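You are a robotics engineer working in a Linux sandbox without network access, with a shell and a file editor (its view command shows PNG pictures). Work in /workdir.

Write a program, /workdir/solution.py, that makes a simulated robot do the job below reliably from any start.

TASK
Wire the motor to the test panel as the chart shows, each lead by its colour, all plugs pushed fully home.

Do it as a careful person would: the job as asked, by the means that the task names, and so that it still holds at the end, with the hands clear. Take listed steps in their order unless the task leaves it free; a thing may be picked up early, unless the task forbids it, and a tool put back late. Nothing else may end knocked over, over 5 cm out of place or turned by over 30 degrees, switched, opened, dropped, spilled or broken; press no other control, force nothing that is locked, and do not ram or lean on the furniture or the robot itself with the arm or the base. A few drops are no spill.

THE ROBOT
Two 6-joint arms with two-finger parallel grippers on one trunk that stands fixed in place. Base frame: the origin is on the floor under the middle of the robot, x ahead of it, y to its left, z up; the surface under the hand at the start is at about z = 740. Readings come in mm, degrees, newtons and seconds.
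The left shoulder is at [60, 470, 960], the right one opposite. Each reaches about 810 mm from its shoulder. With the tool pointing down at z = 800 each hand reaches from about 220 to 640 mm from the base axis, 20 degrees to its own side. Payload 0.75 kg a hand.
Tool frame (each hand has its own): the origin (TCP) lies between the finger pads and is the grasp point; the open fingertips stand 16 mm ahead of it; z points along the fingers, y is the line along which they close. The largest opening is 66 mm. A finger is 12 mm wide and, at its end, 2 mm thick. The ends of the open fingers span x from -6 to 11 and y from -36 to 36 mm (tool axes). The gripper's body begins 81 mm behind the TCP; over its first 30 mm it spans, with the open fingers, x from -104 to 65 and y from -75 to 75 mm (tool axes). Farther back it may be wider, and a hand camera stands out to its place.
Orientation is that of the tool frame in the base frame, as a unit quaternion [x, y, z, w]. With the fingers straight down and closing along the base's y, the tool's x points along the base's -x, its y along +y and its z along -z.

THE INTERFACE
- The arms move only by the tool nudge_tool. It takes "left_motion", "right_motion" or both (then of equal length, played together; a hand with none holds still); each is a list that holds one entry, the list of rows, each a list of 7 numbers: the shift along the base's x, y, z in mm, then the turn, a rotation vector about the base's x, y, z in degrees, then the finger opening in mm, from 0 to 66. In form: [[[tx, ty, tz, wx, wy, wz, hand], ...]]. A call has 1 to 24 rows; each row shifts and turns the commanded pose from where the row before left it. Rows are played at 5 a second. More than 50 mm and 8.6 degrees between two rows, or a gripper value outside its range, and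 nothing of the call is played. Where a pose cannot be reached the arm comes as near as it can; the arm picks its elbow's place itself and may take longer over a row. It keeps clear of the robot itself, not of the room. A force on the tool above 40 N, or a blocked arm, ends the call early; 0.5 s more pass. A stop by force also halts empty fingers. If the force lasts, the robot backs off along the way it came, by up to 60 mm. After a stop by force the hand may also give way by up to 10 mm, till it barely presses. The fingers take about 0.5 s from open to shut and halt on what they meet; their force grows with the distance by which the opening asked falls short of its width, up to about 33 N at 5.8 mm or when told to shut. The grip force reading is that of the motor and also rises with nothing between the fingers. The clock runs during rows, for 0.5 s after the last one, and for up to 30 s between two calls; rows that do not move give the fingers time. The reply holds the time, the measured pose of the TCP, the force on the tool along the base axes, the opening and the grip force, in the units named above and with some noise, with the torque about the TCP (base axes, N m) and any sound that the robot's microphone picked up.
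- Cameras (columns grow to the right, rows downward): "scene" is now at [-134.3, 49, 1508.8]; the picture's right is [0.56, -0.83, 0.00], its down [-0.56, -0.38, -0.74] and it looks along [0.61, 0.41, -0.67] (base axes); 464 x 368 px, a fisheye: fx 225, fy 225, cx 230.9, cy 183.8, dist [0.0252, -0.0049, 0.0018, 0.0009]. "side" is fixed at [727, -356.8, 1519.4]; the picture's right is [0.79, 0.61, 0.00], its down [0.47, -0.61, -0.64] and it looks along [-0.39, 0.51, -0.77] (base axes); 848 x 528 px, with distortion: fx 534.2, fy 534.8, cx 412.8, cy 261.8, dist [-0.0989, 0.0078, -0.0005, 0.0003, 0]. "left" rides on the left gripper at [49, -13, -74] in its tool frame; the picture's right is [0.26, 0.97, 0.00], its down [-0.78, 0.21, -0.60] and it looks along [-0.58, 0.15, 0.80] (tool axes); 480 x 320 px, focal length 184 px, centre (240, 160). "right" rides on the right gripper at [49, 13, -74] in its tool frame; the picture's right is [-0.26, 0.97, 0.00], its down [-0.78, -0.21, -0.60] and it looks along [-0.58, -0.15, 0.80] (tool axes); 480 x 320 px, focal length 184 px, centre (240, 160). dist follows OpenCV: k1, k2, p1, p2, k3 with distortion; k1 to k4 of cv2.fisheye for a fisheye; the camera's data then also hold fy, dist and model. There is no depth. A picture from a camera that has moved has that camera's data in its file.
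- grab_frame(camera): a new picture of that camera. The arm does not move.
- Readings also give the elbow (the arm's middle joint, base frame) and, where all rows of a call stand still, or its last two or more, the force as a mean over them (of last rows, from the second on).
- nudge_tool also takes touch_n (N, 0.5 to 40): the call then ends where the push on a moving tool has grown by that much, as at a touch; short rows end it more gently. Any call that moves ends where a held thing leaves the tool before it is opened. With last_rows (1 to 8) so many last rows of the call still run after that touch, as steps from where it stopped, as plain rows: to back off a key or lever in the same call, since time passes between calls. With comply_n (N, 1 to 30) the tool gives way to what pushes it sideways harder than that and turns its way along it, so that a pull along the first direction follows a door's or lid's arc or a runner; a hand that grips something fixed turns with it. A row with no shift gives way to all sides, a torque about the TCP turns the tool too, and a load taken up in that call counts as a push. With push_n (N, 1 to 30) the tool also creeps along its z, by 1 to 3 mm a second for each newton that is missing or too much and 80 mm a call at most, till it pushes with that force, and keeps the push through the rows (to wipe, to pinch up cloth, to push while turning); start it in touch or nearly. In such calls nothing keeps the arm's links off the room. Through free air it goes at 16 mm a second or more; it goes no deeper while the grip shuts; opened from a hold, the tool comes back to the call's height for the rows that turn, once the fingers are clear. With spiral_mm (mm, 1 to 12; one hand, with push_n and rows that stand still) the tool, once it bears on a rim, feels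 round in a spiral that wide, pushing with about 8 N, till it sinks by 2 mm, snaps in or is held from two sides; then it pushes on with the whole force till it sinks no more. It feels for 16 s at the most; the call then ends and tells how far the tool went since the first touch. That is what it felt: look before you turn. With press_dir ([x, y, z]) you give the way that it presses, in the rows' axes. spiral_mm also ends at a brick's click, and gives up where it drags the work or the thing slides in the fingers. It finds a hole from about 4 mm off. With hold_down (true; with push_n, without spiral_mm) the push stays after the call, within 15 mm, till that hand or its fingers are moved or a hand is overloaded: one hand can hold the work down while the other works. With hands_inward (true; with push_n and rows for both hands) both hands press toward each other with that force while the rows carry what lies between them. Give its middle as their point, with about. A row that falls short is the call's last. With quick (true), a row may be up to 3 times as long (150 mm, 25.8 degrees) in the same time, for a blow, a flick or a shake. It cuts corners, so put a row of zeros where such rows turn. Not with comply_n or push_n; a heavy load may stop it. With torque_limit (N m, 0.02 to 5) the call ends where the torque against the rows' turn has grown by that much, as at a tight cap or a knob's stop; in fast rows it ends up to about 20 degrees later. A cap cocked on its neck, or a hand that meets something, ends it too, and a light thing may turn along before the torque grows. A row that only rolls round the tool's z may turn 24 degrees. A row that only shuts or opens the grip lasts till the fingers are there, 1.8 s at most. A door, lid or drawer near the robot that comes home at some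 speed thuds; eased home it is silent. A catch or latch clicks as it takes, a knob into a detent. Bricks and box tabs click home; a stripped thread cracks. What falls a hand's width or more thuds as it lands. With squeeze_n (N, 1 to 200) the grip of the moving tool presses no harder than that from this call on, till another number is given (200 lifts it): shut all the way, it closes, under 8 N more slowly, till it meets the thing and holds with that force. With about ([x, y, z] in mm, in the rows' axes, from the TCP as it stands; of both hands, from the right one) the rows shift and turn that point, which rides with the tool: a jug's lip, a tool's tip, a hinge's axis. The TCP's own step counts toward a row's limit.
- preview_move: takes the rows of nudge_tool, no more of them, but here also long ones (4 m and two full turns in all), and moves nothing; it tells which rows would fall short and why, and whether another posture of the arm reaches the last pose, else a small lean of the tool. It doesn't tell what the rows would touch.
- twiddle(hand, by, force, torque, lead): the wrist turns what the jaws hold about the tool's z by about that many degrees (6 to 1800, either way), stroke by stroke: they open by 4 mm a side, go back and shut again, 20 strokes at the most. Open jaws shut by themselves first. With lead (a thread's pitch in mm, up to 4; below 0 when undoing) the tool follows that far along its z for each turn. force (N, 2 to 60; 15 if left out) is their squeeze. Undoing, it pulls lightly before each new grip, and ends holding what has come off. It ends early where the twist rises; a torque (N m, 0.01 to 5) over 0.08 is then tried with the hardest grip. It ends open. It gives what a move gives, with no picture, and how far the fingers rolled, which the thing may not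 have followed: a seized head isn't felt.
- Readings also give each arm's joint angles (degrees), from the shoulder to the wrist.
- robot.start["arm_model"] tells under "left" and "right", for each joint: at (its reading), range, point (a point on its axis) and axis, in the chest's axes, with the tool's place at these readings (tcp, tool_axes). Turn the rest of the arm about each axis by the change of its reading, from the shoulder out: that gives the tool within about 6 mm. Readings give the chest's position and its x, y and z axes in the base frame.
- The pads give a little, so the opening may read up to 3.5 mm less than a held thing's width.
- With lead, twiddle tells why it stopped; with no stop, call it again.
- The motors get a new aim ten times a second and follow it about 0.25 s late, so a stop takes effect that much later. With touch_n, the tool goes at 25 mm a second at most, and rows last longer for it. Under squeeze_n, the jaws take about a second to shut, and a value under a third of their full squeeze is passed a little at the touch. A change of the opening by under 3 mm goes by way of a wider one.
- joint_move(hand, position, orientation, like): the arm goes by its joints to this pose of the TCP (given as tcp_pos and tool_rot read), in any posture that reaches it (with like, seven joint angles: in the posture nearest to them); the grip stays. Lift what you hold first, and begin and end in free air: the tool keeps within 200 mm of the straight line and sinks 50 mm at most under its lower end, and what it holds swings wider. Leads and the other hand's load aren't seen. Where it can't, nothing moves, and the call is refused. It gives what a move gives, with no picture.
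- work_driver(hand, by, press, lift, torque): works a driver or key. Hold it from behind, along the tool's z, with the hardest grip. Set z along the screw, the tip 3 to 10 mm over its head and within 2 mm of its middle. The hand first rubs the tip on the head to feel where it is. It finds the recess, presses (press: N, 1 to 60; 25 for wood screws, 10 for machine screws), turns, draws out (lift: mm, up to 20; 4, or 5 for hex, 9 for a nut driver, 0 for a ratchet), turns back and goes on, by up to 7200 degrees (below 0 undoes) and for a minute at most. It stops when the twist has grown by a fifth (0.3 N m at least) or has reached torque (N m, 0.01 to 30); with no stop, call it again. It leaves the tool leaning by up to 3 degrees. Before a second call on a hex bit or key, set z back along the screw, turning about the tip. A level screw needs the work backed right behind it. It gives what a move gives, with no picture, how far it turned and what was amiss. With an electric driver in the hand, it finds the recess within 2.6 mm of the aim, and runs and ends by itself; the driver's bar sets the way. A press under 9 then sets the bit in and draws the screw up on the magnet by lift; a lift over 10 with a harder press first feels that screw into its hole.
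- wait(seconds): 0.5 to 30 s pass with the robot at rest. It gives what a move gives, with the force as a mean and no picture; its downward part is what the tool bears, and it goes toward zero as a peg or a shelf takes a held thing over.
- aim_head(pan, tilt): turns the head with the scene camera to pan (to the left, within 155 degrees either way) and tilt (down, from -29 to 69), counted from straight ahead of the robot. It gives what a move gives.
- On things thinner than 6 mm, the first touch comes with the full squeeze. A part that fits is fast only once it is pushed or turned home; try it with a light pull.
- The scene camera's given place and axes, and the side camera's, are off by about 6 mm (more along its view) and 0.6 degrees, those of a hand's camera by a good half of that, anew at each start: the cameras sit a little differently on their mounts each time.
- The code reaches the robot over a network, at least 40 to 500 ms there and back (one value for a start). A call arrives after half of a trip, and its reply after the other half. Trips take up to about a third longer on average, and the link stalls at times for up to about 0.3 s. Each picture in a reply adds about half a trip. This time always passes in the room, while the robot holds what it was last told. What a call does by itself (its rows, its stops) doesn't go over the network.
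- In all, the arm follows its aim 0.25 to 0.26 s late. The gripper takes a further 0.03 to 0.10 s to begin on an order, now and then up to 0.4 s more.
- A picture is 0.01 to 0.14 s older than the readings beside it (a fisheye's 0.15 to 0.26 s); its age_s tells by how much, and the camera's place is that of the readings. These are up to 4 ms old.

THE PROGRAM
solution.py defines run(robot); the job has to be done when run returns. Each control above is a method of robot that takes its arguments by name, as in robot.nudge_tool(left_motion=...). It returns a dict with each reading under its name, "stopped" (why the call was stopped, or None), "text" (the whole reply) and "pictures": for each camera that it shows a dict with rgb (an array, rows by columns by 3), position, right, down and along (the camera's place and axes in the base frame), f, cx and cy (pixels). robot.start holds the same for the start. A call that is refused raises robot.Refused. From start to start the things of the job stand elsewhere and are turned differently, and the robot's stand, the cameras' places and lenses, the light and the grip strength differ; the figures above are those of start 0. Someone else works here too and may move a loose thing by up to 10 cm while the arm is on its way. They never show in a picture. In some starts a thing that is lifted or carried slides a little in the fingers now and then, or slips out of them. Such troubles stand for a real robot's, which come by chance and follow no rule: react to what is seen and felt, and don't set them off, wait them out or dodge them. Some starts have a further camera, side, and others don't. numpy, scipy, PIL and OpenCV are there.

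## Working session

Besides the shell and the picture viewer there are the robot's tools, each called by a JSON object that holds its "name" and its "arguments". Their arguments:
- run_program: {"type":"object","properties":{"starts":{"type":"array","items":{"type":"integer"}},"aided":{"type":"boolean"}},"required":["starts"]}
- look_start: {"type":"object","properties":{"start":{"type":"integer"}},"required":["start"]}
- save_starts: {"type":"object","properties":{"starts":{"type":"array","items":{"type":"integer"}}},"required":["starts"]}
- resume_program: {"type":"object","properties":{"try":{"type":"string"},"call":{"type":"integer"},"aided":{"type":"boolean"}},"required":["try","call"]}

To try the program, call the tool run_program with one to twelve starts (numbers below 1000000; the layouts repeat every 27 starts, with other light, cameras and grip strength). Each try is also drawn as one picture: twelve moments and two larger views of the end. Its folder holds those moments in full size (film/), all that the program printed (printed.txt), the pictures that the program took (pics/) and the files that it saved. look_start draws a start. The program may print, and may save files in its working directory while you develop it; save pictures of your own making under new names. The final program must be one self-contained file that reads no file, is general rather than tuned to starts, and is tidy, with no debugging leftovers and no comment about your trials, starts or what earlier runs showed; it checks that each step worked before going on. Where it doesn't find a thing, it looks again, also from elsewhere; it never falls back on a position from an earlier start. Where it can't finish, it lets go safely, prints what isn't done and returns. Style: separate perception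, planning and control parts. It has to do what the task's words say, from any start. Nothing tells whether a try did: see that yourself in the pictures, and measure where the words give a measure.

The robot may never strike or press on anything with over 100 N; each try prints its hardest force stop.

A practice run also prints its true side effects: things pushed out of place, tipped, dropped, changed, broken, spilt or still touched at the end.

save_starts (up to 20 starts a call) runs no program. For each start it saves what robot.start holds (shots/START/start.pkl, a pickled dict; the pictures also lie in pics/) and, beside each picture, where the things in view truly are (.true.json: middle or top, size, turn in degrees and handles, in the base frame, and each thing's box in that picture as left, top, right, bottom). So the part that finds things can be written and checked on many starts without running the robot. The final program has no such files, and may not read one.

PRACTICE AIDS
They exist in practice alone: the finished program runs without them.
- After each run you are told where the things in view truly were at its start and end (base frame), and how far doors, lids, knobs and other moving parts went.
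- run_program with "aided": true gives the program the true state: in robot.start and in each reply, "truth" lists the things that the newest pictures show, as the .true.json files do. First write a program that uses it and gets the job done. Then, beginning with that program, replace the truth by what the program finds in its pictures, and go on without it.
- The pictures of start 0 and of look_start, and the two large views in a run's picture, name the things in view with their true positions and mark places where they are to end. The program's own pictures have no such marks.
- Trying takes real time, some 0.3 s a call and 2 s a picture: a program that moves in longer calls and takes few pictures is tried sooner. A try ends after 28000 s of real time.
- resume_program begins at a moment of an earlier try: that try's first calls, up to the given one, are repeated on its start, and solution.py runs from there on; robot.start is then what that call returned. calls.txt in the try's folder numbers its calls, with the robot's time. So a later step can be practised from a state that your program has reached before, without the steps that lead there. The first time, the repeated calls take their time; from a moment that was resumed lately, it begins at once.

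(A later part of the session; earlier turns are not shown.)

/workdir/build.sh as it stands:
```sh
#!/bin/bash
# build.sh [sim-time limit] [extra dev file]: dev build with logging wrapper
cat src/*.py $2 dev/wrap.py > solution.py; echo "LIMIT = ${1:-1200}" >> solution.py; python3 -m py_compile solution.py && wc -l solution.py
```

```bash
sub('dev/wrap.py',"s.brief = []","s.brief = []; s.state = open('state.pkl', 'wb')")
sub('dev/wrap.py',"def run(robot):","""_init, _picture = Wiring.__init__, Arm.picture
def _i(self, robot):
    global _W
    _W = self; _init(self, robot)
def _p(self):
    v = _picture(self); v.n = _L.n; return v
Wiring.__init__, Arm.picture = _i, _p
def run(robot):""")
E
cat > dev/smoke.py <<'E'
# crude smoke test: logged pictures are served for whatever is asked; moves are taken as perfect
exec(open('/workdir/dev/load.py').read())
import os; os.makedirs('/workdir/tmp/smoke',exist_ok=True); os.chdir('/workdir/tmp/smoke')
class Fake:
    class Refused(Exception): pass
    def __init__(s,run):
        s.L=load(run); s.start=s.L[0][2]; s.st=dict(s.start); s.st.pop('pictures'); s.clock=0
        s.p={h:Pose(np.array(s.start[h+'_tcp_pos']),Rotation.from_quat(s.start[h+'_tool_rot']).as_matrix()) for h in SIDE}
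    def aim_head(s,**k): return dict(s.st)
    def wait(s,**k): return dict(s.st)
    def nudge_tool(s,**k):
        s.st['heard']=None
        for h in SIDE:
            for row in k.get(h+'_motion',[[]])[0]:
                s.p[h]=Pose(s.p[h].at+row[:3],turn(row[3:6])@s.p[h].axes); s.st[h+'_width']=max(10.4,row[6]); s.clock+=.2
                if row[6]==0 and 790<s.p[h].at[2]<812 and -3<row[2]<0: s.st['heard']='snap'
            s.st[h+'_tcp_pos']=s.p[h].at; s.st[h+'_tool_rot']=Rotation.from_matrix(s.p[h].axes).as_quat()
        s.clock+=.7; s.st['clock']=s.clock; return dict(s.st,stopped=None)
    def grab_frame(s,camera):
        R=[r for n,k,r in s.L[1:] if n=='grab_frame' and k['camera']==camera]
        if camera not in SIDE: return R[0]
        c=s.p[camera].carry(nominal_mount(camera))
        return min(R,key=lambda r:np.linalg.norm(c.step_to(View(r['pictures'][camera]).camera)))
exec(open('/workdir/solution.py').read()); LIMIT=float(sys.argv[2]); run(Fake(sys.argv[1]))
E
./build.sh 700; OMP_NUM_THREADS=1 python3 dev/smoke.py 011_start2 60; tail -50 tmp/smoke/notes.txt | cut -c1-150
```

```text
1697 solution.py
free: ['AMMETER OUT', 'AMMETER IN', 'SUPPLY LIVE', 'SUPPLY NEUTRAL', 'LAMP IN', 'LAMP OUT', 'ROTOR OUT', 'ROTOR IN', 'FIELD OUT', 'FIELD IN']
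[] wall 16 cpu 17
[110 131s]    arrive [ 1.3  0.8 -0.2 -0.1  0.1  0.1]
[111 131s]    fit panel True 80/125 [-0.3 -0.2 -0.3  0.  -0.1  0. ] [0.6 0.8]
[111 131s]    red [375.1 288.1 746. ] hd 105 dip -0 sc 0.89 cr 0.00 true [375. 290. 746.] tilt 90 err [-1.  2.  0.]
[111 131s]    pick (50, -22, -24) moved 44.4 twist 0.3
[114 135s]    arrive [ 0.  -0.2  0.4  0.  -0.   0. ]
[115 135s]    fit panel True 81/125 [-0.3 -0.2 -0.3  0.  -0.1  0. ] [0.6 0.8]
[115 135s]    red [375.1 288.  746. ] hd 105 dip -0 sc 0.89 cr 0.00 true [375. 290. 746.] tilt 90 err [-1.   1.9  0. ]
[115 135s]    pick (50, -22, -24) moved 0.0 twist 0.1
[116 137s]    arrive [-0.5  0.6 -0.5 -0.   0.  -0. ]
[117 137s]    fit panel True 41/52 [-0.8 -0.2  0.3 -0.1  0.4  0. ] [0.7]
[117 137s]    red [374.9 288.1 746. ] hd 105 dip -0 sc 0.91 cr 0.00 true [375. 290. 746.] tilt 90 err [-1.1  2.   0. ]
[117 137s]    pick (50, -22, -24) moved 0.1 twist 0.1
[118 139s]    trim was [-7.2  2.7 -3. ] now [ 8.7 -4.5 -1.2] True
[119 140s]    trim was [ 8.7 -4.5 -1.2] now [ 2.7 -1.4 -0.2] False
[120 141s]    trim was [ 2.7 -1.4 -0.2] now [ 1.3 -0.7 -0.1] False
[121 143s]    feel 19.6 of 20.6: behind 0.0 [ 0.1 -0.2 -0.3]
[122 144s]    feel 22.1 of 20.6: behind 0.0 [ 0.1 -0.2 -0.3]
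[123 145s]    feel 24.6 of 20.6: behind 0.0 [ 0.1 -0.2 -0.3]
[124 146s]    feel 27.1 of 20.6: behind 0.0 [ 0.1 -0.2 -0.3]
[124 146s]    down [-1.3 -0.3  6.5] F [ 0.1 -0.2 -0.3]
[125 146s]    shut 10.4 F [ 0.1 -0.2 -0.3] middle [ 7.1  1.3 10.6]
[127 148s]    hold w 10.4 tip [33.2 -1.4 26.2] slant 59.2->59.1 along -1.6 across 0.0 sc 0.21 true [375. 290. 746.] tilt 90 err [ 0.6 -1.1 27.9]
[127 148s] put down (array([325., 310., 746.]), np.float64(97.98938137748732))
[129 152s]    arrive [-0.9 -1.2  0.3  0.1 -0.1 -0.1]
[130 153s]    feel 12.4 of 13.4: behind 0.0 [ 0.1 -0.2 -0.3]
[131 154s]    feel 14.9 of 13.4: behind 0.0 [ 0.1 -0.2 -0.3]
[135 158s]    fit panel True 203/299 [ 0.5  0.2 -0.1 -0.  -0.1 -0. ] [0.8 0.8 0.9 0.8 0.8 0.8]
[135 158s]    red [375.4 287.8 746. ] hd 104 dip -0 sc 0.78 cr 0.00 true [375. 290. 746.] tilt 90 err [-0.6  1.7  0. ]
[135 158s]    red [418.  299.4 746. ] hd 105 dip -0 sc 0.71 cr 0.13 true [418. 301. 746.] tilt 90 err [-1.   2.2  0. ]
[135 158s] PICK red SUPPLY LIVE left (50, 0, -12) 24.0 True [375.4 287.8 746. ]
[137 162s]    arrive [-3.3  3.4 -2.7  0.7  0.5 -0. ]
[138 162s]    fit panel True 80/125 [-0.3 -0.2 -0.3  0.  -0.1  0. ] [0.6 0.8]
[138 162s]    red [375.1 288.  746. ] hd 105 dip -0 sc 0.84 cr 0.00 true [375. 290. 746.] tilt 90 err [-0.9  1.9  0. ]
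[138 162s]    pick (50, 0, -12) moved 0.3 twist 0.3
[139 164s]    arrive [ 3.2 -3.3  1.9 -0.6 -0.6 -0. ]
[140 164s]    fit panel True 41/52 [-0.7 -0.2  0.3 -0.1  0.4 -0. ] [0.7]
[140 164s]    red [374.8 288.2 746. ] hd 105 dip -0 sc 0.88 cr 0.00 true [375. 290. 746.] tilt 90 err [-1.2  2.1  0. ]
[140 164s]    pick (50, 0, -12) moved 0.3 twist 0.0
[141 165s]    feel 22.8 of 23.8: behind 2.0 [ 0.1 -0.2 -0.3]
[142 166s]    feel 25.3 of 23.8: behind 2.0 [ 0.1 -0.2 -0.3]
[143 167s]    feel 27.8 of 23.8: behind 2.0 [ 0.1 -0.2 -0.3]
[144 168s]    feel 30.3 of 23.8: behind 2.0 [ 0.1 -0.2 -0.3]
[144 168s]    down [-2.5  3.7  4.3] F [ 0.1 -0.2 -0.3]
[145 169s]    shut 10.4 F [ 0.1 -0.2 -0.3] middle [10.6 -2.3 13.1]
[147 170s]    hold w 10.4 tip [26.6  0.3 26.2] slant 50.8->50.5 along -11.3 across 0.1 sc 0.22 true [375. 290. 746.] tilt 90 err [ 2.1 -5.2 29.9]
[147 170s] put down (array([345., 260., 746.]), np.float64(93.41315646531152))
[148 172s]    ! None snap []
[149 174s]    arrive [-0.2  0.2  0.1  0.  -0.   0. ]
[150 175s]    feel 11.2 of 12.2: behind 0.0 [ 0.1 -0.2 -0.3]
[151 176s]    feel 13.7 of 12.2: behind 0.0 [ 0.1 -0.2 -0.3]
```

```bash
cd /workdir && ./build.sh 750; cat > ev.sh <<'E'
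#!/bin/bash
# ev.sh RUNNO [pattern]: key events per start
for d in runs/$1_start*; do echo "== $d"; grep -E "${2:-PICK|MISSED|FAILED|NO GRASP|NOT FOUND|put down|! [^N]|pop|Error|LOOSE}" $d/notes.txt | grep -v 'push told' | sed 's/  */ /g' | cut -c1-${3:-110}; done
E
chmod +x ev.sh; cat > nt.sh <<'E'
#!/bin/bash
# nt.sh start lo hi [exclude]: notes between calls
d=$(ls -d runs/*_start$1 runs/$1 2>/dev/null | tail -1)
awk -v lo=$2 -v hi=$3 '{n=substr($1,2)+0} n>=lo&&n<=hi' $d/notes.txt | grep -vE "${4:-^$}" | sed 's/  */ /g' | cut -c1-190
E
chmod +x nt.sh
```

```text
1697 solution.py
```

{"name": "run_program", "arguments": {"starts": [0,1,2,3,4,5], "aided": true}}

```text
start 0: the program ran to its end; ended at 757 s after 556 calls; force stops 1, the hardest at 40 N; side effects: none; picture: runs/012_start0/film.png
truly, at the start (base frame, mm): red test lead middle [364.0, 362.0, 743.0]; red plug middle [401.0, 448.0, 746.0], turned 142.0 degrees; red plug middle [436.0, 421.0, 746.0], turned -32.0 degrees; yellow test lead middle [261.0, 289.0, 742.0]; yellow plug middle [269.0, 426.0, 746.0], turned 167.0 degrees; yellow plug middle [312.0, 417.0, 746.0], turned -12.0 degrees; blue test lead middle [400.0, 63.0, 743.0]; blue plug middle [420.0, 184.0, 746.0], turned -19.0 degrees; blue plug middle [461.0, 169.0, 746.0], turned -22.0 degrees; green test lead middle [422.0, -7.0, 744.0]; green plug middle [391.0, -81.0, 746.0], turned -34.0 degrees; green plug middle [432.0, -93.0, 746.0], turned -6.0 degrees; black test lead middle [250.0, 5.0, 742.0]; black plug middle [282.0, -123.0, 746.0], turned -156.0 degrees; black plug middle [323.0, -105.0, 746.0], turned -156.0 degrees; rewound motor middle [537.0, -132.0, 785.0], turned -96.0 degrees
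truly, at the end (base frame, mm): red test lead middle [532.0, 340.0, 874.0]; red plug middle [510.0, 275.0, 795.0], turned 63.0 degrees; red plug middle [510.0, 405.0, 796.0], turned -35.0 degrees; yellow test lead middle [261.0, 289.0, 742.0]; yellow plug middle [269.0, 426.0, 746.0], turned 167.0 degrees; yellow plug middle [312.0, 417.0, 746.0], turned -12.0 degrees; blue test lead middle [480.0, -72.0, 805.0]; blue plug middle [431.0, -27.0, 748.0], turned 13.0 degrees; blue plug middle [510.0, 50.0, 795.0], turned -126.0 degrees; green test lead middle [488.0, -164.0, 821.0]; green plug middle [491.0, -152.0, 796.0], turned 123.0 degrees; green plug middle [496.0, -103.0, 795.0], turned 128.0 degrees; black test lead middle [250.0, 5.0, 742.0]; black plug middle [282.0, -123.0, 746.0], turned -156.0 degrees; black plug middle [323.0, -105.0, 746.0], turned -156.0 degrees; green work sock middle [453.0, -451.0, 743.0], its own corners (two of the hem, then the upper outer ends) [[269.0, -398.0, 746.0], [450.0, -540.0, 742.0], [655.0, -447.0, 744.0], [619.0, -376.0, 747.0]], the middle of its top edge [426.0, -436.0, 743.0], 100% lying open
free: ['AMMETER OUT', 'SUPPLY NEUTRAL', 'LAMP IN', 'ROTOR OUT', 'ROTOR IN', 'FIELD IN']
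['FAILED green@178', 'FAILED green@241', 'MISSED green@288', 'MISSED green@309', 'MISSED green@332', 'MISSED green@357', 'NOT FOUND green@402', 'FAILED blue@479', 'NOT FOUND black@555'] wall 953 cpu 41

start 1: the program ran to its end; ended at 591 s after 428 calls; force stops 1, the hardest at 40 N; side effects: none; picture: runs/012_start1/film.png
truly, at the start (base frame, mm): red test lead middle [411.0, 344.0, 743.0]; red plug middle [370.0, 421.0, 746.0], turned -157.0 degrees; red plug middle [410.0, 439.0, 746.0], turned 25.0 degrees; yellow test lead middle [286.0, 271.0, 742.0]; yellow plug middle [233.0, 397.0, 746.0], turned -170.0 degrees; yellow plug middle [275.0, 408.0, 746.0], turned 16.0 degrees; blue test lead middle [292.0, 35.0, 744.0]; blue plug middle [331.0, 146.0, 748.0], turned -102.0 degrees; blue plug middle [367.0, 135.0, 746.0], turned -104.0 degrees; green test lead middle [324.0, -101.0, 743.0]; green plug middle [314.0, -184.0, 746.0], turned 13.0 degrees; green plug middle [357.0, -175.0, 746.0], turned -169.0 degrees; black test lead middle [308.0, 42.0, 742.0]; black plug middle [250.0, -76.0, 746.0], turned -23.0 degrees; black plug middle [291.0, -90.0, 746.0], turned 162.0 degrees; rewound motor middle [536.0, -127.0, 785.0], turned -89.0 degrees
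truly, at the end (base frame, mm): red test lead middle [472.0, 338.0, 874.0]; red plug middle [460.0, 405.0, 796.0], turned -25.0 degrees; red plug middle [460.0, 275.0, 795.0], turned -135.0 degrees; yellow test lead middle [449.0, 260.0, 804.0]; yellow plug middle [460.0, 100.0, 795.0], turned 0.0 degrees; yellow plug middle [486.0, 440.0, 793.0], turned -23.0 degrees; blue test lead middle [471.0, -82.0, 810.0]; blue plug middle [460.0, 50.0, 795.0], turned -33.0 degrees; blue plug middle [493.0, -196.0, 795.0], turned -88.0 degrees; green test lead middle [514.0, -131.0, 868.0]; green plug middle [491.0, -103.0, 795.0], turned -162.0 degrees; green plug middle [492.0, -153.0, 795.0], turned -158.0 degrees; black test lead middle [414.0, -15.0, 764.0]; black plug middle [458.0, -146.0, 749.0], turned 16.0 degrees; black plug middle [313.0, -116.0, 746.0], turned -39.0 degrees; green work sock middle [403.0, -451.0, 743.0], its own corners (two of the hem, then the upper outer ends) [[219.0, -398.0, 746.0], [400.0, -540.0, 742.0], [605.0, -447.0, 744.0], [569.0, -376.0, 747.0]], the middle of its top edge [376.0, -436.0, 743.0], 100% lying open
free: ['AMMETER OUT', 'SUPPLY NEUTRAL', 'ROTOR OUT']
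['NOT FOUND black@239', 'NOT FOUND black@345', 'FAILED yellow@392', 'NO GRASP yellow@396'] wall 699 cpu 23

start 2: the program ran to its end; ended at 641 s after 404 calls; force stops 1, the hardest at 40 N; side effects: none; picture: runs/012_start2/film.png
truly, at the start (base frame, mm): red test lead middle [410.0, 206.0, 743.0]; red plug middle [375.0, 290.0, 746.0], turned -167.0 degrees; red plug middle [418.0, 301.0, 746.0], turned 16.0 degrees; yellow test lead middle [277.0, 280.0, 742.0]; yellow plug middle [209.0, 399.0, 746.0], turned -161.0 degrees; yellow plug middle [250.0, 415.0, 746.0], turned 21.0 degrees; blue test lead middle [345.0, -48.0, 742.0]; blue plug middle [246.0, 30.0, 746.0], turned -153.0 degrees; blue plug middle [286.0, 50.0, 746.0], turned 37.0 degrees; green test lead middle [301.0, -84.0, 745.0]; green plug middle [326.0, -162.0, 746.0], turned -123.0 degrees; green plug middle [362.0, -140.0, 746.0], turned -143.0 degrees; black test lead middle [313.0, -157.0, 742.0]; black plug middle [270.0, -282.0, 746.0], turned 170.0 degrees; black plug middle [314.0, -289.0, 746.0], turned -2.0 degrees; rewound motor middle [500.0, -179.0, 785.0], turned -100.0 degrees
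truly, at the end (base frame, mm): red test lead middle [438.0, 200.0, 784.0]; red plug middle [460.0, 225.0, 795.0], turned -17.0 degrees; red plug middle [426.0, 298.0, 746.0], turned -169.0 degrees; yellow test lead middle [463.0, 213.0, 831.0]; yellow plug middle [460.0, 50.0, 796.0], turned -12.0 degrees; yellow plug middle [460.0, 405.0, 795.0], turned 161.0 degrees; blue test lead middle [457.0, -122.0, 806.0]; blue plug middle [460.0, 0.0, 795.0], turned -9.0 degrees; blue plug middle [443.0, -239.0, 796.0], turned 42.0 degrees; green test lead middle [490.0, -181.0, 838.0]; green plug middle [460.0, -147.0, 796.0], turned 178.0 degrees; green plug middle [451.0, -196.0, 795.0], turned -100.0 degrees; black test lead middle [466.0, 10.0, 817.0]; black plug middle [468.0, -103.0, 796.0], turned 176.0 degrees; black plug middle [460.0, 175.0, 795.0], turned 21.0 degrees; green work sock middle [403.0, -501.0, 743.0], its own corners (two of the hem, then the upper outer ends) [[219.0, -448.0, 746.0], [400.0, -590.0, 742.0], [605.0, -497.0, 744.0], [569.0, -426.0, 747.0]], the middle of its top edge [376.0, -486.0, 743.0], 100% lying open
free: ['AMMETER IN']
['NO GRASP red@51', 'FAILED blue@339', 'FAILED blue@377'] wall 777 cpu 24

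start 3: the program ran to its end; ended at 952 s after 588 calls; force stops 0; side effects: test yellow lead a is still touched; picture: runs/012_start3/film.png
truly, at the start (base frame, mm): red test lead middle [494.0, 240.0, 743.0]; red plug middle [459.0, 327.0, 746.0], turned -173.0 degrees; red plug middle [503.0, 333.0, 746.0], turned 13.0 degrees; yellow test lead middle [311.0, 111.0, 728.0]; yellow plug middle [356.0, 238.0, 746.0], turned -33.0 degrees; yellow plug middle [393.0, 214.0, 746.0], turned -33.0 degrees; blue test lead middle [428.0, -38.0, 743.0]; blue plug middle [457.0, 85.0, 746.0], turned -28.0 degrees; blue plug middle [494.0, 59.0, 746.0], turned -17.0 degrees; green test lead middle [468.0, -266.0, 743.0]; green plug middle [471.0, -349.0, 746.0], turned 19.0 degrees; green plug middle [513.0, -336.0, 746.0], turned -163.0 degrees; black test lead middle [395.0, -92.0, 743.0]; black plug middle [385.0, -224.0, 746.0], turned -165.0 degrees; black plug middle [431.0, -218.0, 746.0], turned 176.0 degrees; rewound motor middle [651.0, -297.0, 785.0], turned -109.0 degrees
truly, at the end (base frame, mm): red test lead middle [634.0, 185.0, 873.0]; red plug middle [610.0, 255.0, 795.0], turned -60.0 degrees; red plug middle [610.0, 125.0, 801.0], turned -161.0 degrees; yellow test lead middle [497.0, -12.0, 763.0]; yellow plug middle [606.0, -49.0, 817.0], turned 112.0 degrees; yellow plug middle [491.0, 163.0, 746.0], turned -178.0 degrees; blue test lead middle [577.0, -154.0, 769.0]; blue plug middle [548.0, -143.0, 747.0], turned 176.0 degrees; blue plug middle [610.0, -100.0, 795.0], turned -31.0 degrees; green test lead middle [614.0, -266.0, 835.0]; green plug middle [560.0, -271.0, 759.0], turned 135.0 degrees; green plug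 middle [594.0, -311.0, 795.0], turned 180.0 degrees; black test lead middle [575.0, -231.0, 787.0]; black plug middle [619.0, -220.0, 795.0], turned 93.0 degrees; black plug middle [438.0, -304.0, 746.0], turned -54.0 degrees; rewound motor middle [644.0, -299.0, 785.0], turned -105.0 degrees
^^^^^^^^^^^^^^^^^^^^^^^^^^^^^^^
  File "solution.py", line 1616, in connect
    elif self.insert(colour, grasp.hold, socket):
         ~~~~~~~~~~~^^^^^^^^^^^^^^^^^^^^^^^^^^^^
  File "solution.py", line 1578, in insert
    depth = self.push_in(hold, mouth)
  File "solution.py", line 1528, in push_in
    free = arm.shift(-UP * 5 + inward * (0.35 * behind - eased), step=2.5)
  File "solution.py", line 1184, in shift
    return self.play([start.shifted(by * part) for part in np.arange(1, count + 1) / count], **options)
           ~~~~~~~~~^^^^^^^^^^^^^^^^^^^^^^^^^^^^^^^^^^^^^^^^^^^^^^^^^^^^^^^^^^^^^^^^^^^^^^^^^^^^^^^^^^^
  File "solution.py", line 1171, in play
    reply = self.robot.nudge_tool(**{self.hand + "_motion": [rows[:24]]}, **options)
  File "solution.py", line 1649, in g
    if s.clock > LIMIT + 200: raise TimeoutError
                              ^^^^^^^^^^^^^^^^^^
TimeoutError

['FAILED red@106', 'NO GRASP red@112', 'NO GRASP green@149', 'FAILED blue@207', 'FAILED black@354', 'FAILED black@427', 'FAILED yellow@533'] wall 1239 cpu 32

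start 4: the program ran to its end; ended at 790 s after 525 calls; force stops 0; side effects: none; picture: runs/012_start4/film.png
truly, at the start (base frame, mm): red test lead middle [412.0, 193.0, 743.0]; red plug middle [409.0, 286.0, 746.0], turned 167.0 degrees; red plug middle [452.0, 277.0, 746.0], turned -9.0 degrees; yellow test lead middle [300.0, 77.0, 742.0]; yellow plug middle [339.0, 209.0, 746.0], turned -26.0 degrees; yellow plug middle [379.0, 189.0, 746.0], turned -26.0 degrees; blue test lead middle [409.0, -70.0, 744.0]; blue plug middle [431.0, 51.0, 746.0], turned 159.0 degrees; blue plug middle [472.0, 35.0, 746.0], turned 164.0 degrees; green test lead middle [484.0, -168.0, 743.0]; green plug middle [447.0, -242.0, 746.0], turned -10.0 degrees; green plug middle [490.0, -250.0, 746.0], turned 169.0 degrees; black test lead middle [406.0, -127.0, 742.0]; black plug middle [327.0, -233.0, 746.0], turned 151.0 degrees; black plug middle [366.0, -253.0, 746.0], turned 140.0 degrees; rewound motor middle [598.0, -248.0, 785.0], turned -84.0 degrees
truly, at the end (base frame, mm): red test lead middle [581.0, 184.0, 866.0]; red plug middle [560.0, 255.0, 796.0], turned -1.0 degrees; red plug middle [560.0, 125.0, 795.0], turned -132.0 degrees; yellow test lead middle [300.0, 77.0, 742.0]; yellow plug middle [379.0, 189.0, 746.0], turned -25.0 degrees; blue test lead middle [521.0, -112.0, 771.0]; blue plug middle [560.0, -100.0, 795.0], turned -16.0 degrees; blue plug middle [475.0, 27.0, 746.0], turned -157.0 degrees; green test lead middle [566.0, -248.0, 843.0]; green plug middle [551.0, -227.0, 795.0], turned -115.0 degrees; green plug middle [556.0, -277.0, 795.0], turned -10.0 degrees; black test lead middle [407.0, -128.0, 742.0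]; black plug middle [327.0, -233.0, 746.0], turned 152.0 degrees; black plug middle [366.0, -253.0, 746.0], turned -25.0 degrees; green work sock middle [503.0, -601.0, 743.0], its own corners (two of the hem, then the upper outer ends) [[319.0, -548.0, 746.0], [500.0, -690.0, 742.0], [705.0, -597.0, 744.0], [669.0, -526.0, 747.0]], the middle of its top edge [476.0, -587.0, 743.0], 100% lying open; green work sock middle [502.0, -746.0, 743.0], its own corners (two of the hem, then the upper outer ends) [[320.0, -687.0, 746.0], [496.0, -835.0, 742.0], [704.0, -749.0, 744.0], [670.0, -677.0, 747.0]], the middle of its top edge [476.0, -731.0, 743.0], 100% lying open
free: ['AMMETER OUT', 'SUPPLY NEUTRAL', 'LAMP IN', 'ROTOR OUT', 'FIELD IN']
['MISSED red@67', 'FAILED green@149', 'FAILED green@268', 'FAILED green@323', 'FAILED green@397'] wall 931 cpu 20

start 5: the program ran to its end; ended at 897 s after 612 calls; force stops 3, the hardest at 40 N; side effects: none; picture: runs/012_start5/film.png
truly, at the start (base frame, mm): red test lead middle [407.0, 271.0, 743.0]; red plug middle [378.0, 359.0, 746.0], turned 7.0 degrees; red plug middle [422.0, 363.0, 746.0], turned 6.0 degrees; yellow test lead middle [326.0, 195.0, 742.0]; yellow plug middle [226.0, 289.0, 746.0], turned -143.0 degrees; yellow plug middle [261.0, 316.0, 746.0], turned 38.0 degrees; blue test lead middle [270.0, -132.0, 742.0]; blue plug middle [269.0, -10.0, 746.0], turned 170.0 degrees; blue plug middle [313.0, -18.0, 746.0], turned 167.0 degrees; green test lead middle [344.0, -250.0, 743.0]; green plug middle [349.0, -333.0, 746.0], turned 20.0 degrees; green plug middle [391.0, -318.0, 746.0], turned -161.0 degrees; black test lead middle [218.0, -20.0, 742.0]; black plug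 middle [210.0, -152.0, 746.0], turned -175.0 degrees; black plug middle [253.0, -147.0, 746.0], turned -151.0 degrees; rewound motor middle [519.0, -201.0, 785.0], turned -91.0 degrees
truly, at the end (base frame, mm): red test lead middle [436.0, 245.0, 819.0]; red plug middle [460.0, 305.0, 795.0], turned 135.0 degrees; red plug middle [460.0, 175.0, 795.0], turned -48.0 degrees; yellow test lead middle [399.0, 93.0, 774.0]; yellow plug middle [460.0, 0.0, 795.0], turned -22.0 degrees; yellow plug middle [298.0, 281.0, 746.0], turned -147.0 degrees; blue test lead middle [422.0, -112.0, 768.0]; blue plug middle [460.0, -50.0, 795.0], turned -25.0 degrees; blue plug middle [388.0, -19.0, 746.0], turned -148.0 degrees; green test lead middle [454.0, -191.0, 803.0]; green plug middle [424.0, -267.0, 748.0], turned 169.0 degrees; green plug middle [473.0, -225.0, 795.0], turned -165.0 degrees; black test lead middle [442.0, 11.0, 827.0]; black plug middle [460.0, 125.0, 795.0], turned 145.0 degrees; black plug middle [475.0, -131.0, 795.0], turned -74.0 degrees; green work sock middle [403.0, -551.0, 743.0], its own corners (two of the hem, then the upper outer ends) [[219.0, -498.0, 746.0], [400.0, -640.0, 742.0], [605.0, -547.0, 744.0], [569.0, -476.0, 747.0]], the middle of its top edge [377.0, -536.0, 743.0], 100% lying open
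free: ['AMMETER OUT', 'ROTOR IN', 'FIELD IN']
['FAILED red@97', 'FAILED red@153', 'NO GRASP green@272', 'FAILED black@381', 'FAILED black@519', 'FAILED black@585'] wall 1159 cpu 34
```

```bash
cd /workdir; grep -h PUSHED runs/012*/notes.txt | sed 's/  */ /g' | cut -d' ' -f4- 
```

```text
left red AMMETER IN True hd -209 side [ -1. 0. -17.3] across 10.5 place 28.7 F [-0.7 0.6 11.9]
left red SUPPLY LIVE True hd -169 side [ -2.6 -0.3 -19.3] across 6.0 place 27.1 F [-7.6 6.3 15.1]
left green ROTOR IN False hd 144 side [-3.1 -0.1 0. ] across 9.9 place 28.1 F [ 2.2 -1.9 9.6]
left green ROTOR IN False hd 144 side [ -1.5 0.1 -12.7] across 10.4 place 28.5 F [-1.2 1.4 10. ]
left green ROTOR IN False hd 144 side [ -1.1 0.4 -12.9] across 11.4 place 30.1 F [-0.9 -0.1 10.4]
left green ROTOR IN False hd 144 side [ -1.4 0.5 -12.9] across 12.2 place 33.3 F [ 1.6 -2.8 8.1]
right green ROTOR IN False hd 184 side [ -5.8 -10.3 14.2] across 3.9 place 25.1 F [-17.3 -4.8 30.4]
right green ROTOR IN False hd 184 side [-4.2 -7.3 12.7] across 4.2 place 25.6 F [-22.5 -7.9 29.7]
right green ROTOR IN False hd 184 side [-4.2 -6.7 12.6] across 5.7 place 25.5 F [-6.4 -2.2 5.5]
right green ROTOR IN False hd 184 side [-3.2 -5.8 12.2] across 5.8 place 25.5 F [-23. -13.2 27.1]
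right green FIELD OUT True hd 193 side [ 0. 0.5 -15.9] across 7.6 place 29.0 F [-2.2 -4. 10.6]
right blue LAMP OUT False hd -159 side [-1.1 -0.7 -0.6] across 9.3 place 26.6 F [ 2.4 3.9 10.7]
right blue LAMP OUT False hd -159 side [ -1.4 0.7 -11.9] across 9.4 place 26.7 F [ 1.1 2.3 12.2]
right blue LAMP OUT False hd -159 side [-3.3 -2.3 0.8] across 12.9 place 28.2 F [-3.3 -2.1 6.5]
right blue LAMP OUT False hd -159 side [-2.8 -1.5 -2.1] across 18.0 place 31.3 F [0.9 1.8 5.6]
left blue LAMP OUT True hd -169 side [ 0.8 0.2 -17.9] across 8.1 place 26.1 F [-0.2 -1.7 8.5]
left red AMMETER IN False hd -220 side [-4.8 -0.1 0.3] across 8.3 place 27.8 F [ 0.2 -1.1 15. ]
left red AMMETER IN True hd -220 side [ -3.5 -0.3 -18.1] across 15.7 place 29.6 F [-2.6 -2.5 10.8]
left red SUPPLY LIVE False hd 190 side [ -4.4 0.9 -12. ] across 9.5 place 30.1 F [-10.2 8.3 23.5]
left red SUPPLY LIVE False hd 190 side [-3.7 1.5 -2.9] across 10.1 place 34.3 F [-5. 6.2 15.8]
left red SUPPLY LIVE False hd 190 side [ -3.3 0.9 -12.5] across 4.9 place 31.7 F [-11.7 8.7 24.5]
right green ROTOR IN True hd -169 side [ -0.2 0.2 -17.1] across 7.9 place 28.3 F [-0.5 -0.5 10.7]
right green FIELD OUT True hd -169 side [ -1.5 0.4 -18.1] across 5.9 place 26.4 F [-2.7 -2.6 13.8]
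left blue LAMP OUT True hd 160 side [ -1.6 -0.3 -17.2] across 8.1 place 27.7 F [-1.7 2.6 13.3]
left yellow LAMP IN False hd -210 side [ -6.6 -0.4 -14.4] across 15.6 place 28.0 F [-8.1 8. 17.8]
left yellow LAMP IN False hd -210 side [-1.7 0.9 -3.2] across 14.6 place 31.6 F [-2. 1.9 12.1]
left yellow LAMP IN False hd -210 side [-3.8 0.5 -2.1] across 14.6 place 29.2 F [-0.7 3.1 9.4]
left yellow LAMP IN True hd -210 side [ -1.8 -0.2 -17.6] across 10.7 place 27.7 F [-10.1 11.1 14.5]
left yellow AMMETER OUT False hd -160 side [ -8.4 1.3 -10.4] across 7.8 place 26.9 F [-3.4 2.4 27.3]
right blue FIELD IN True hd -188 side [ 0.5 0.4 -16.3] across 7.6 place 25.3 F [-3.5 -0.1 14.8]
left red SUPPLY LIVE True hd -190 side [ -0.5 0.2 -18. ] across 7.5 place 29.7 F [-7. 2.8 14.6]
right green ROTOR IN True hd 190 side [ -0.6 0. -16.1] across 7.2 place 28.3 F [-2.5 -3.2 10.6]
right green FIELD OUT True hd 170 side [ -0.8 -0.1 -17.3] across 5.6 place 26.7 F [-1.4 0. 11.2]
right blue LAMP OUT True hd -180 side [ -1.1 -0.2 -17.8] across 7.8 place 27.5 F [-1.3 1.1 12.2]
right black ROTOR OUT True hd 170 side [ 0.1 -0.8 -19.1] across 7.6 place 31.4 F [-1.2 0.3 8.3]
left yellow LAMP IN False hd -200 side [-2.2 1.3 0. ] across 8.5 place 23.1 F [-0.5 3.2 10.5]
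left yellow LAMP IN True hd -200 side [ -1.9 0.8 -16.6] across 10.3 place 24.4 F [-0.5 1.4 14.8]
left black SUPPLY NEUTRAL False hd -160 side [-3.1 3.3 0.9] across 10.9 place 26.2 F [-3.1 3.3 12.1]
left black SUPPLY NEUTRAL True hd -160 side [ -2.6 -0. -17.3] across 18.7 place 26.1 F [-4. 9.2 15. ]
left yellow AMMETER OUT False hd -220 side [-4.8 0.3 -0.4] across 9.2 place 27.2 F [-1.5 -2.1 17.9]
left yellow AMMETER OUT True hd -220 side [ -0.2 -0.1 -20.7] across 9.6 place 28.2 F [-4.9 2.7 16. ]
right blue FIELD IN False hd 190 side [-3.4 -0.7 0.2] across 7.8 place 30.5 F [-2.3 -2.2 14.1]
right blue FIELD IN True hd 190 side [ 0.1 0.8 -15.9] across 7.8 place 27.8 F [-1.6 -1.6 9.8]
left red AMMETER IN False hd -230 side [-2.5 0.1 -3.8] across 7.6 place 28.3 F [ 5.6 -2.3 5.1]
left red AMMETER IN False hd -230 side [-1.3 -0. 1.2] across 4.0 place 26.3 F [-5. 2.8 11.6]
left red AMMETER IN True hd -230 side [ 0.1 -0.3 -17.6] across 7.7 place 27.9 F [-3.8 2.2 12.9]
left red SUPPLY LIVE False hd -190 side [ -3.9 1.1 -12.1] across 18.8 place 27.9 F [1.1 1.3 9.2]
right green FIELD OUT True hd 170 side [ -0.7 -0.3 -17.3] across 7.7 place 27.9 F [-9.6 -2.1 16. ]
right blue LAMP OUT False hd -180 side [-2.9 -3.2 0.1] across 10.3 place 28.2 F [-2.3 -1.4 5.9]
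right blue LAMP OUT False hd -180 side [-1.3 -1.7 -0.7] across 11.9 place 29.0 F [-1.8 -0.6 4.7]
right blue LAMP OUT False hd -180 side [-2.3 -1.3 -1.9] across 11.6 place 28.7 F [-4.6 -2.7 8.8]
right blue LAMP OUT False hd -180 side [-1.4 -1.5 -0.9] across 10.0 place 28.3 F [-3.9 -1.9 6.1]
right blue LAMP OUT False hd -180 side [ 0.3 -1.4 -0.3] across 8.8 place 27.8 F [0.5 1. 8.2]
right blue LAMP OUT False hd -180 side [-0.6 -1.1 1.1] across 9.7 place 26.2 F [2. 3. 9.6]
right blue LAMP OUT False hd -180 side [ -0.3 -0.7 -11.9] across 11.9 place 27.1 F [ 1.2 2.2 11.5]
right blue LAMP OUT True hd -180 side [ 0.2 -2. -16.6] across 13.7 place 30.7 F [ 4.1 5.7 11.7]
right black ROTOR OUT False hd 181 side [-2.5 -1.5 0.4] across 5.7 place 26.7 F [-2.5 -1.3 7.2]
right black ROTOR OUT False hd 181 side [ -2.7 0.1 -16.5] across 12.6 place 27.7 F [0.8 0.1 9.3]
right black ROTOR OUT False hd 181 side [-3.8 -2.7 -1.8] across 14.3 place 32.8 F [-0.3 -1. 8.8]
right black ROTOR OUT False hd 175 side [ -3.3 -0.3 -13.4] across 8.7 place 27.2 F [-9.1 -4. 16.1]
right black ROTOR OUT False hd 175 side [-2.6 -2.2 -2.2] across 9.4 place 29.6 F [-1.4 -2.9 8.3]
right black ROTOR OUT False hd 175 side [-1.4 -1. -2.6] across 8.4 place 28.9 F [-6.9 -4.1 10.8]
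right black ROTOR OUT False hd 175 side [ 0.4 -0.4 -0.9] across 4.9 place 28.0 F [-10.2 -5.4 8.9]
right black ROTOR OUT True hd 175 side [ 0.3 -0.3 -17.8] across 8.4 place 30.1 F [ 0.3 -0.1 10.4]
right yellow LAMP IN False hd -170 side [ 2.3 -8.8 -12.8] across 7.0 place 31.0 F [1.3 4. 8.7]
right yellow LAMP IN False hd -170 side [ 2.8 -0.6 -27. ] across 9.2 place 31.2 F [-5.9 -4.6 5.1]
right yellow LAMP IN False hd -170 side [-3.3 0.7 -7.6] across 8.3 place 28.1 F [4. 1.2 9.4]
right yellow LAMP IN False hd -170 side [-1.9 -2. 0.1] across 9.5 place 22.8 F [1.1 1.1 4.2]
right yellow LAMP IN False hd -170 side [-1.9 0.2 -0.9] across 16.8 place 23.7 F [-3.8 -5.5 6.4]
left red AMMETER IN True hd -180 side [ -1.6 0.1 -16.8] across 8.0 place 26.8 F [-1.5 1.7 9.6]
left red SUPPLY LIVE True hd -190 side [ -3.1 0.2 -17.4] across 7.6 place 26.3 F [-3.4 3.5 13.3]
right green ROTOR IN False hd -164 side [-4.5 -1.9 -0. ] across 9.6 place 28.9 F [-4.4 -2.5 8.6]
right green ROTOR IN False hd -164 side [-5.2 -0.5 -1.5] across 10.5 place 29.6 F [-4.1 -3.1 10.8]
right green ROTOR IN False hd -164 side [-5.2 -0.8 -0.2] across 14.1 place 28.5 F [-4.2 -2.9 10.7]
right green ROTOR IN False hd -164 side [-3.1 0.2 -0.6] across 15.5 place 28.5 F [-4.5 -3.7 8.9]
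right green ROTOR IN False hd -124 side [ -2.9 0.8 -14.3] across 7.6 place 27.8 F [-7.5 -5. 19.4]
right green ROTOR IN True hd -124 side [ -1.9 -0.3 -17.9] across 7.1 place 30.9 F [ 0.2 -0.2 10.3]
right green FIELD OUT False hd -134 side [-3.7 0. -0.6] across 19.4 place 30.0 F [-7.1 -1.1 9.8]
right green FIELD OUT False hd -134 side [ -7.3 0.2 -12.3] across 20.5 place 30.8 F [-2.7 0.4 14.8]
right green FIELD OUT False hd -134 side [-5.8 -0.7 -1.5] across 19.4 place 32.4 F [-2.8 -0.2 10. ]
right green FIELD OUT False hd -134 side [-4.7 -0.3 -1. ] across 17.9 place 30.7 F [-4.3 0.2 9. ]
right green FIELD OUT False hd -174 side [-3.9 -1.2 0.2] across 10.8 place 26.4 F [-2.9 -1.3 10.5]
right green FIELD OUT False hd -174 side [-2.2 -1.2 -0.8] across 13.4 place 26.8 F [-3.8 -3.1 8.9]
right green FIELD OUT False hd -174 side [-3.2 -1.1 -0.6] across 14.3 place 26.6 F [-5.2 -3.1 11.4]
right green FIELD OUT False hd -174 side [-5.4 -1.5 -1.6] across 16.1 place 26.4 F [-2.4 -2.3 11.6]
right green FIELD OUT False hd -144 side [ -6.3 -0. -12.9] across 9.2 place 29.6 F [-9.8 -3.1 16.4]
right green FIELD OUT False hd -144 side [-4.8 -0.6 -2.8] across 11.8 place 30.0 F [-4.3 0. 11.5]
right green FIELD OUT False hd -144 side [-4.8 -0.9 -2.5] across 12.4 place 30.0 F [-5.2 -1.5 12. ]
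right green FIELD OUT False hd -144 side [-4.7 -0.2 -1.6] across 8.7 place 29.4 F [-4.5 -0.7 13.8]
right green FIELD OUT False hd -133 side [ -3. 0.1 -11.2] across 7.6 place 29.1 F [-4.2 -3.1 16.1]
right green FIELD OUT False hd -133 side [-2.9 0.2 -3.8] across 12.4 place 33.2 F [-1.2 -2.1 11.7]
right green FIELD OUT True hd -133 side [ -4.3 -0. -17.3] across 8.2 place 30.2 F [-2.1 0.1 10.4]
right blue LAMP OUT False hd -190 side [ -0.4 -0.5 -13. ] across 8.1 place 26.5 F [-1.4 1.4 11.9]
right blue LAMP OUT False hd -190 side [ 1. -0.7 0.1] across 6.1 place 30.1 F [-1.8 1.6 11.2]
right blue LAMP OUT False hd -190 side [-0.6 -0.8 1.2] across 5.1 place 29.9 F [-0.9 3.2 11.7]
right blue LAMP OUT True hd -190 side [ -0.1 -0.3 -17.4] across 6.7 place 30.8 F [ 2.9 1.6 11.6]
left red AMMETER IN False hd -190 side [-6.2 2.4 0.4] across 11.2 place 25.9 F [-3.4 2.2 12.2]
left red AMMETER IN False hd -190 side [-6.8 1.3 -2.9] across 12.8 place 27.1 F [-1.4 1.4 13.3]
left red AMMETER IN False hd -190 side [ -5.1 -0.5 -13.2] across 12.3 place 25.5 F [-13.1 7.4 22.5]
left red AMMETER IN False hd -190 side [ -3.9 -0.3 -12.9] across 15.3 place 13.3 F [-13.5 6.7 26.4]
left red AMMETER IN False hd -160 side [-1.6 2.6 -4.5] across 9.7 place 24.9 F [-8.9 5.2 17. ]
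left red AMMETER IN False hd -160 side [-1.9 1.9 -2.2] across 1.6 place 21.8 F [-12.4 5. 20.8]
left red AMMETER IN False hd -160 side [-2.8 2.8 -1.7] across -4.6 place 20.9 F [-9.2 4. 19.6]
left red AMMETER IN False hd -160 side [-2.2 2.1 -1.6] across -7.6 place 20.9 F [-10.7 4.9 19.8]
left red AMMETER IN True hd -220 side [ -0.8 -0.3 -18.6] across 7.8 place 29.7 F [-5.4 4.4 15.5]
left red SUPPLY LIVE False hd -160 side [-4. 1.3 3. ] across 3.8 place 37.7 F [ 0.2 -1.5 15.2]
left red SUPPLY LIVE True hd -160 side [ -0.3 1.8 -17.4] across 11.8 place 40.2 F [-2.5 1.8 14.4]
right green FIELD OUT True hd 189 side [ -0.3 0.1 -17.6] across 7.4 place 28.5 F [-3.5 -2.8 12.9]
right blue LAMP OUT True hd -200 side [ -1.9 0.7 -17.8] across 10.2 place 28.7 F [-1.2 -2.3 11.8]
right black ROTOR OUT False hd 189 side [-2.8 0.1 0.8] across 9.8 place 23.2 F [-3.2 -5.2 10.8]
right black ROTOR OUT False hd 189 side [-3.3 -0.8 -1.5] across 13.2 place 24.7 F [-3.3 -6.5 11.3]
right black ROTOR OUT False hd 189 side [ -3.9 -0.1 -10.7] across 10.4 place 24.6 F [-3.9 -6.3 16.9]
right black ROTOR OUT False hd 189 side [-3.4 -2.5 -2.4] across 10.8 place 28.5 F [-3.4 -3.7 12.3]
right black ROTOR OUT True hd 189 side [ 0.1 0.3 -18.1] across 7.7 place 28.6 F [-3.4 -2.3 10.1]
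left yellow LAMP IN True hd -199 side [ -1.6 0. -17.9] across 7.5 place 27.9 F [0.3 1.6 9.8]
right black SUPPLY NEUTRAL False hd -150 side [-1.5 -1.1 -0.4] across 12.8 place 30.0 F [-1.7 -3.9 5.6]
right black SUPPLY NEUTRAL False hd -150 side [-1.3 -1.5 -1.7] across 19.4 place 30.6 F [2. 1.6 4.5]
right black SUPPLY NEUTRAL False hd -150 side [-1.3 -0.4 -7.4] across 19.3 place 31.0 F [0.7 0.8 7.3]
right black SUPPLY NEUTRAL False hd -150 side [-1. -1.5 0.6] across 13.9 place 28.6 F [-3. -6.6 7.6]
left black SUPPLY NEUTRAL False hd -180 side [-1. 3.9 0.8] across 8.5 place 24.8 F [-5. 5.2 11.5]
left black SUPPLY NEUTRAL False hd -180 side [-3.1 1.1 -3.9] across 14.5 place 28.3 F [-7.5 9.3 13.8]
left black SUPPLY NEUTRAL False hd -180 side [ -3.4 0.6 -12.5] across 11.8 place 26.1 F [-0.5 3.5 17.9]
left black SUPPLY NEUTRAL False hd -180 side [-2.4 0.7 -2.7] across 13.1 place 29.3 F [ 0.6 1.3 13.1]
left black SUPPLY NEUTRAL True hd -160 side [ 1. 0.2 -17.4] across 7.8 place 29.1 F [-2.4 -0.9 10.8]
```

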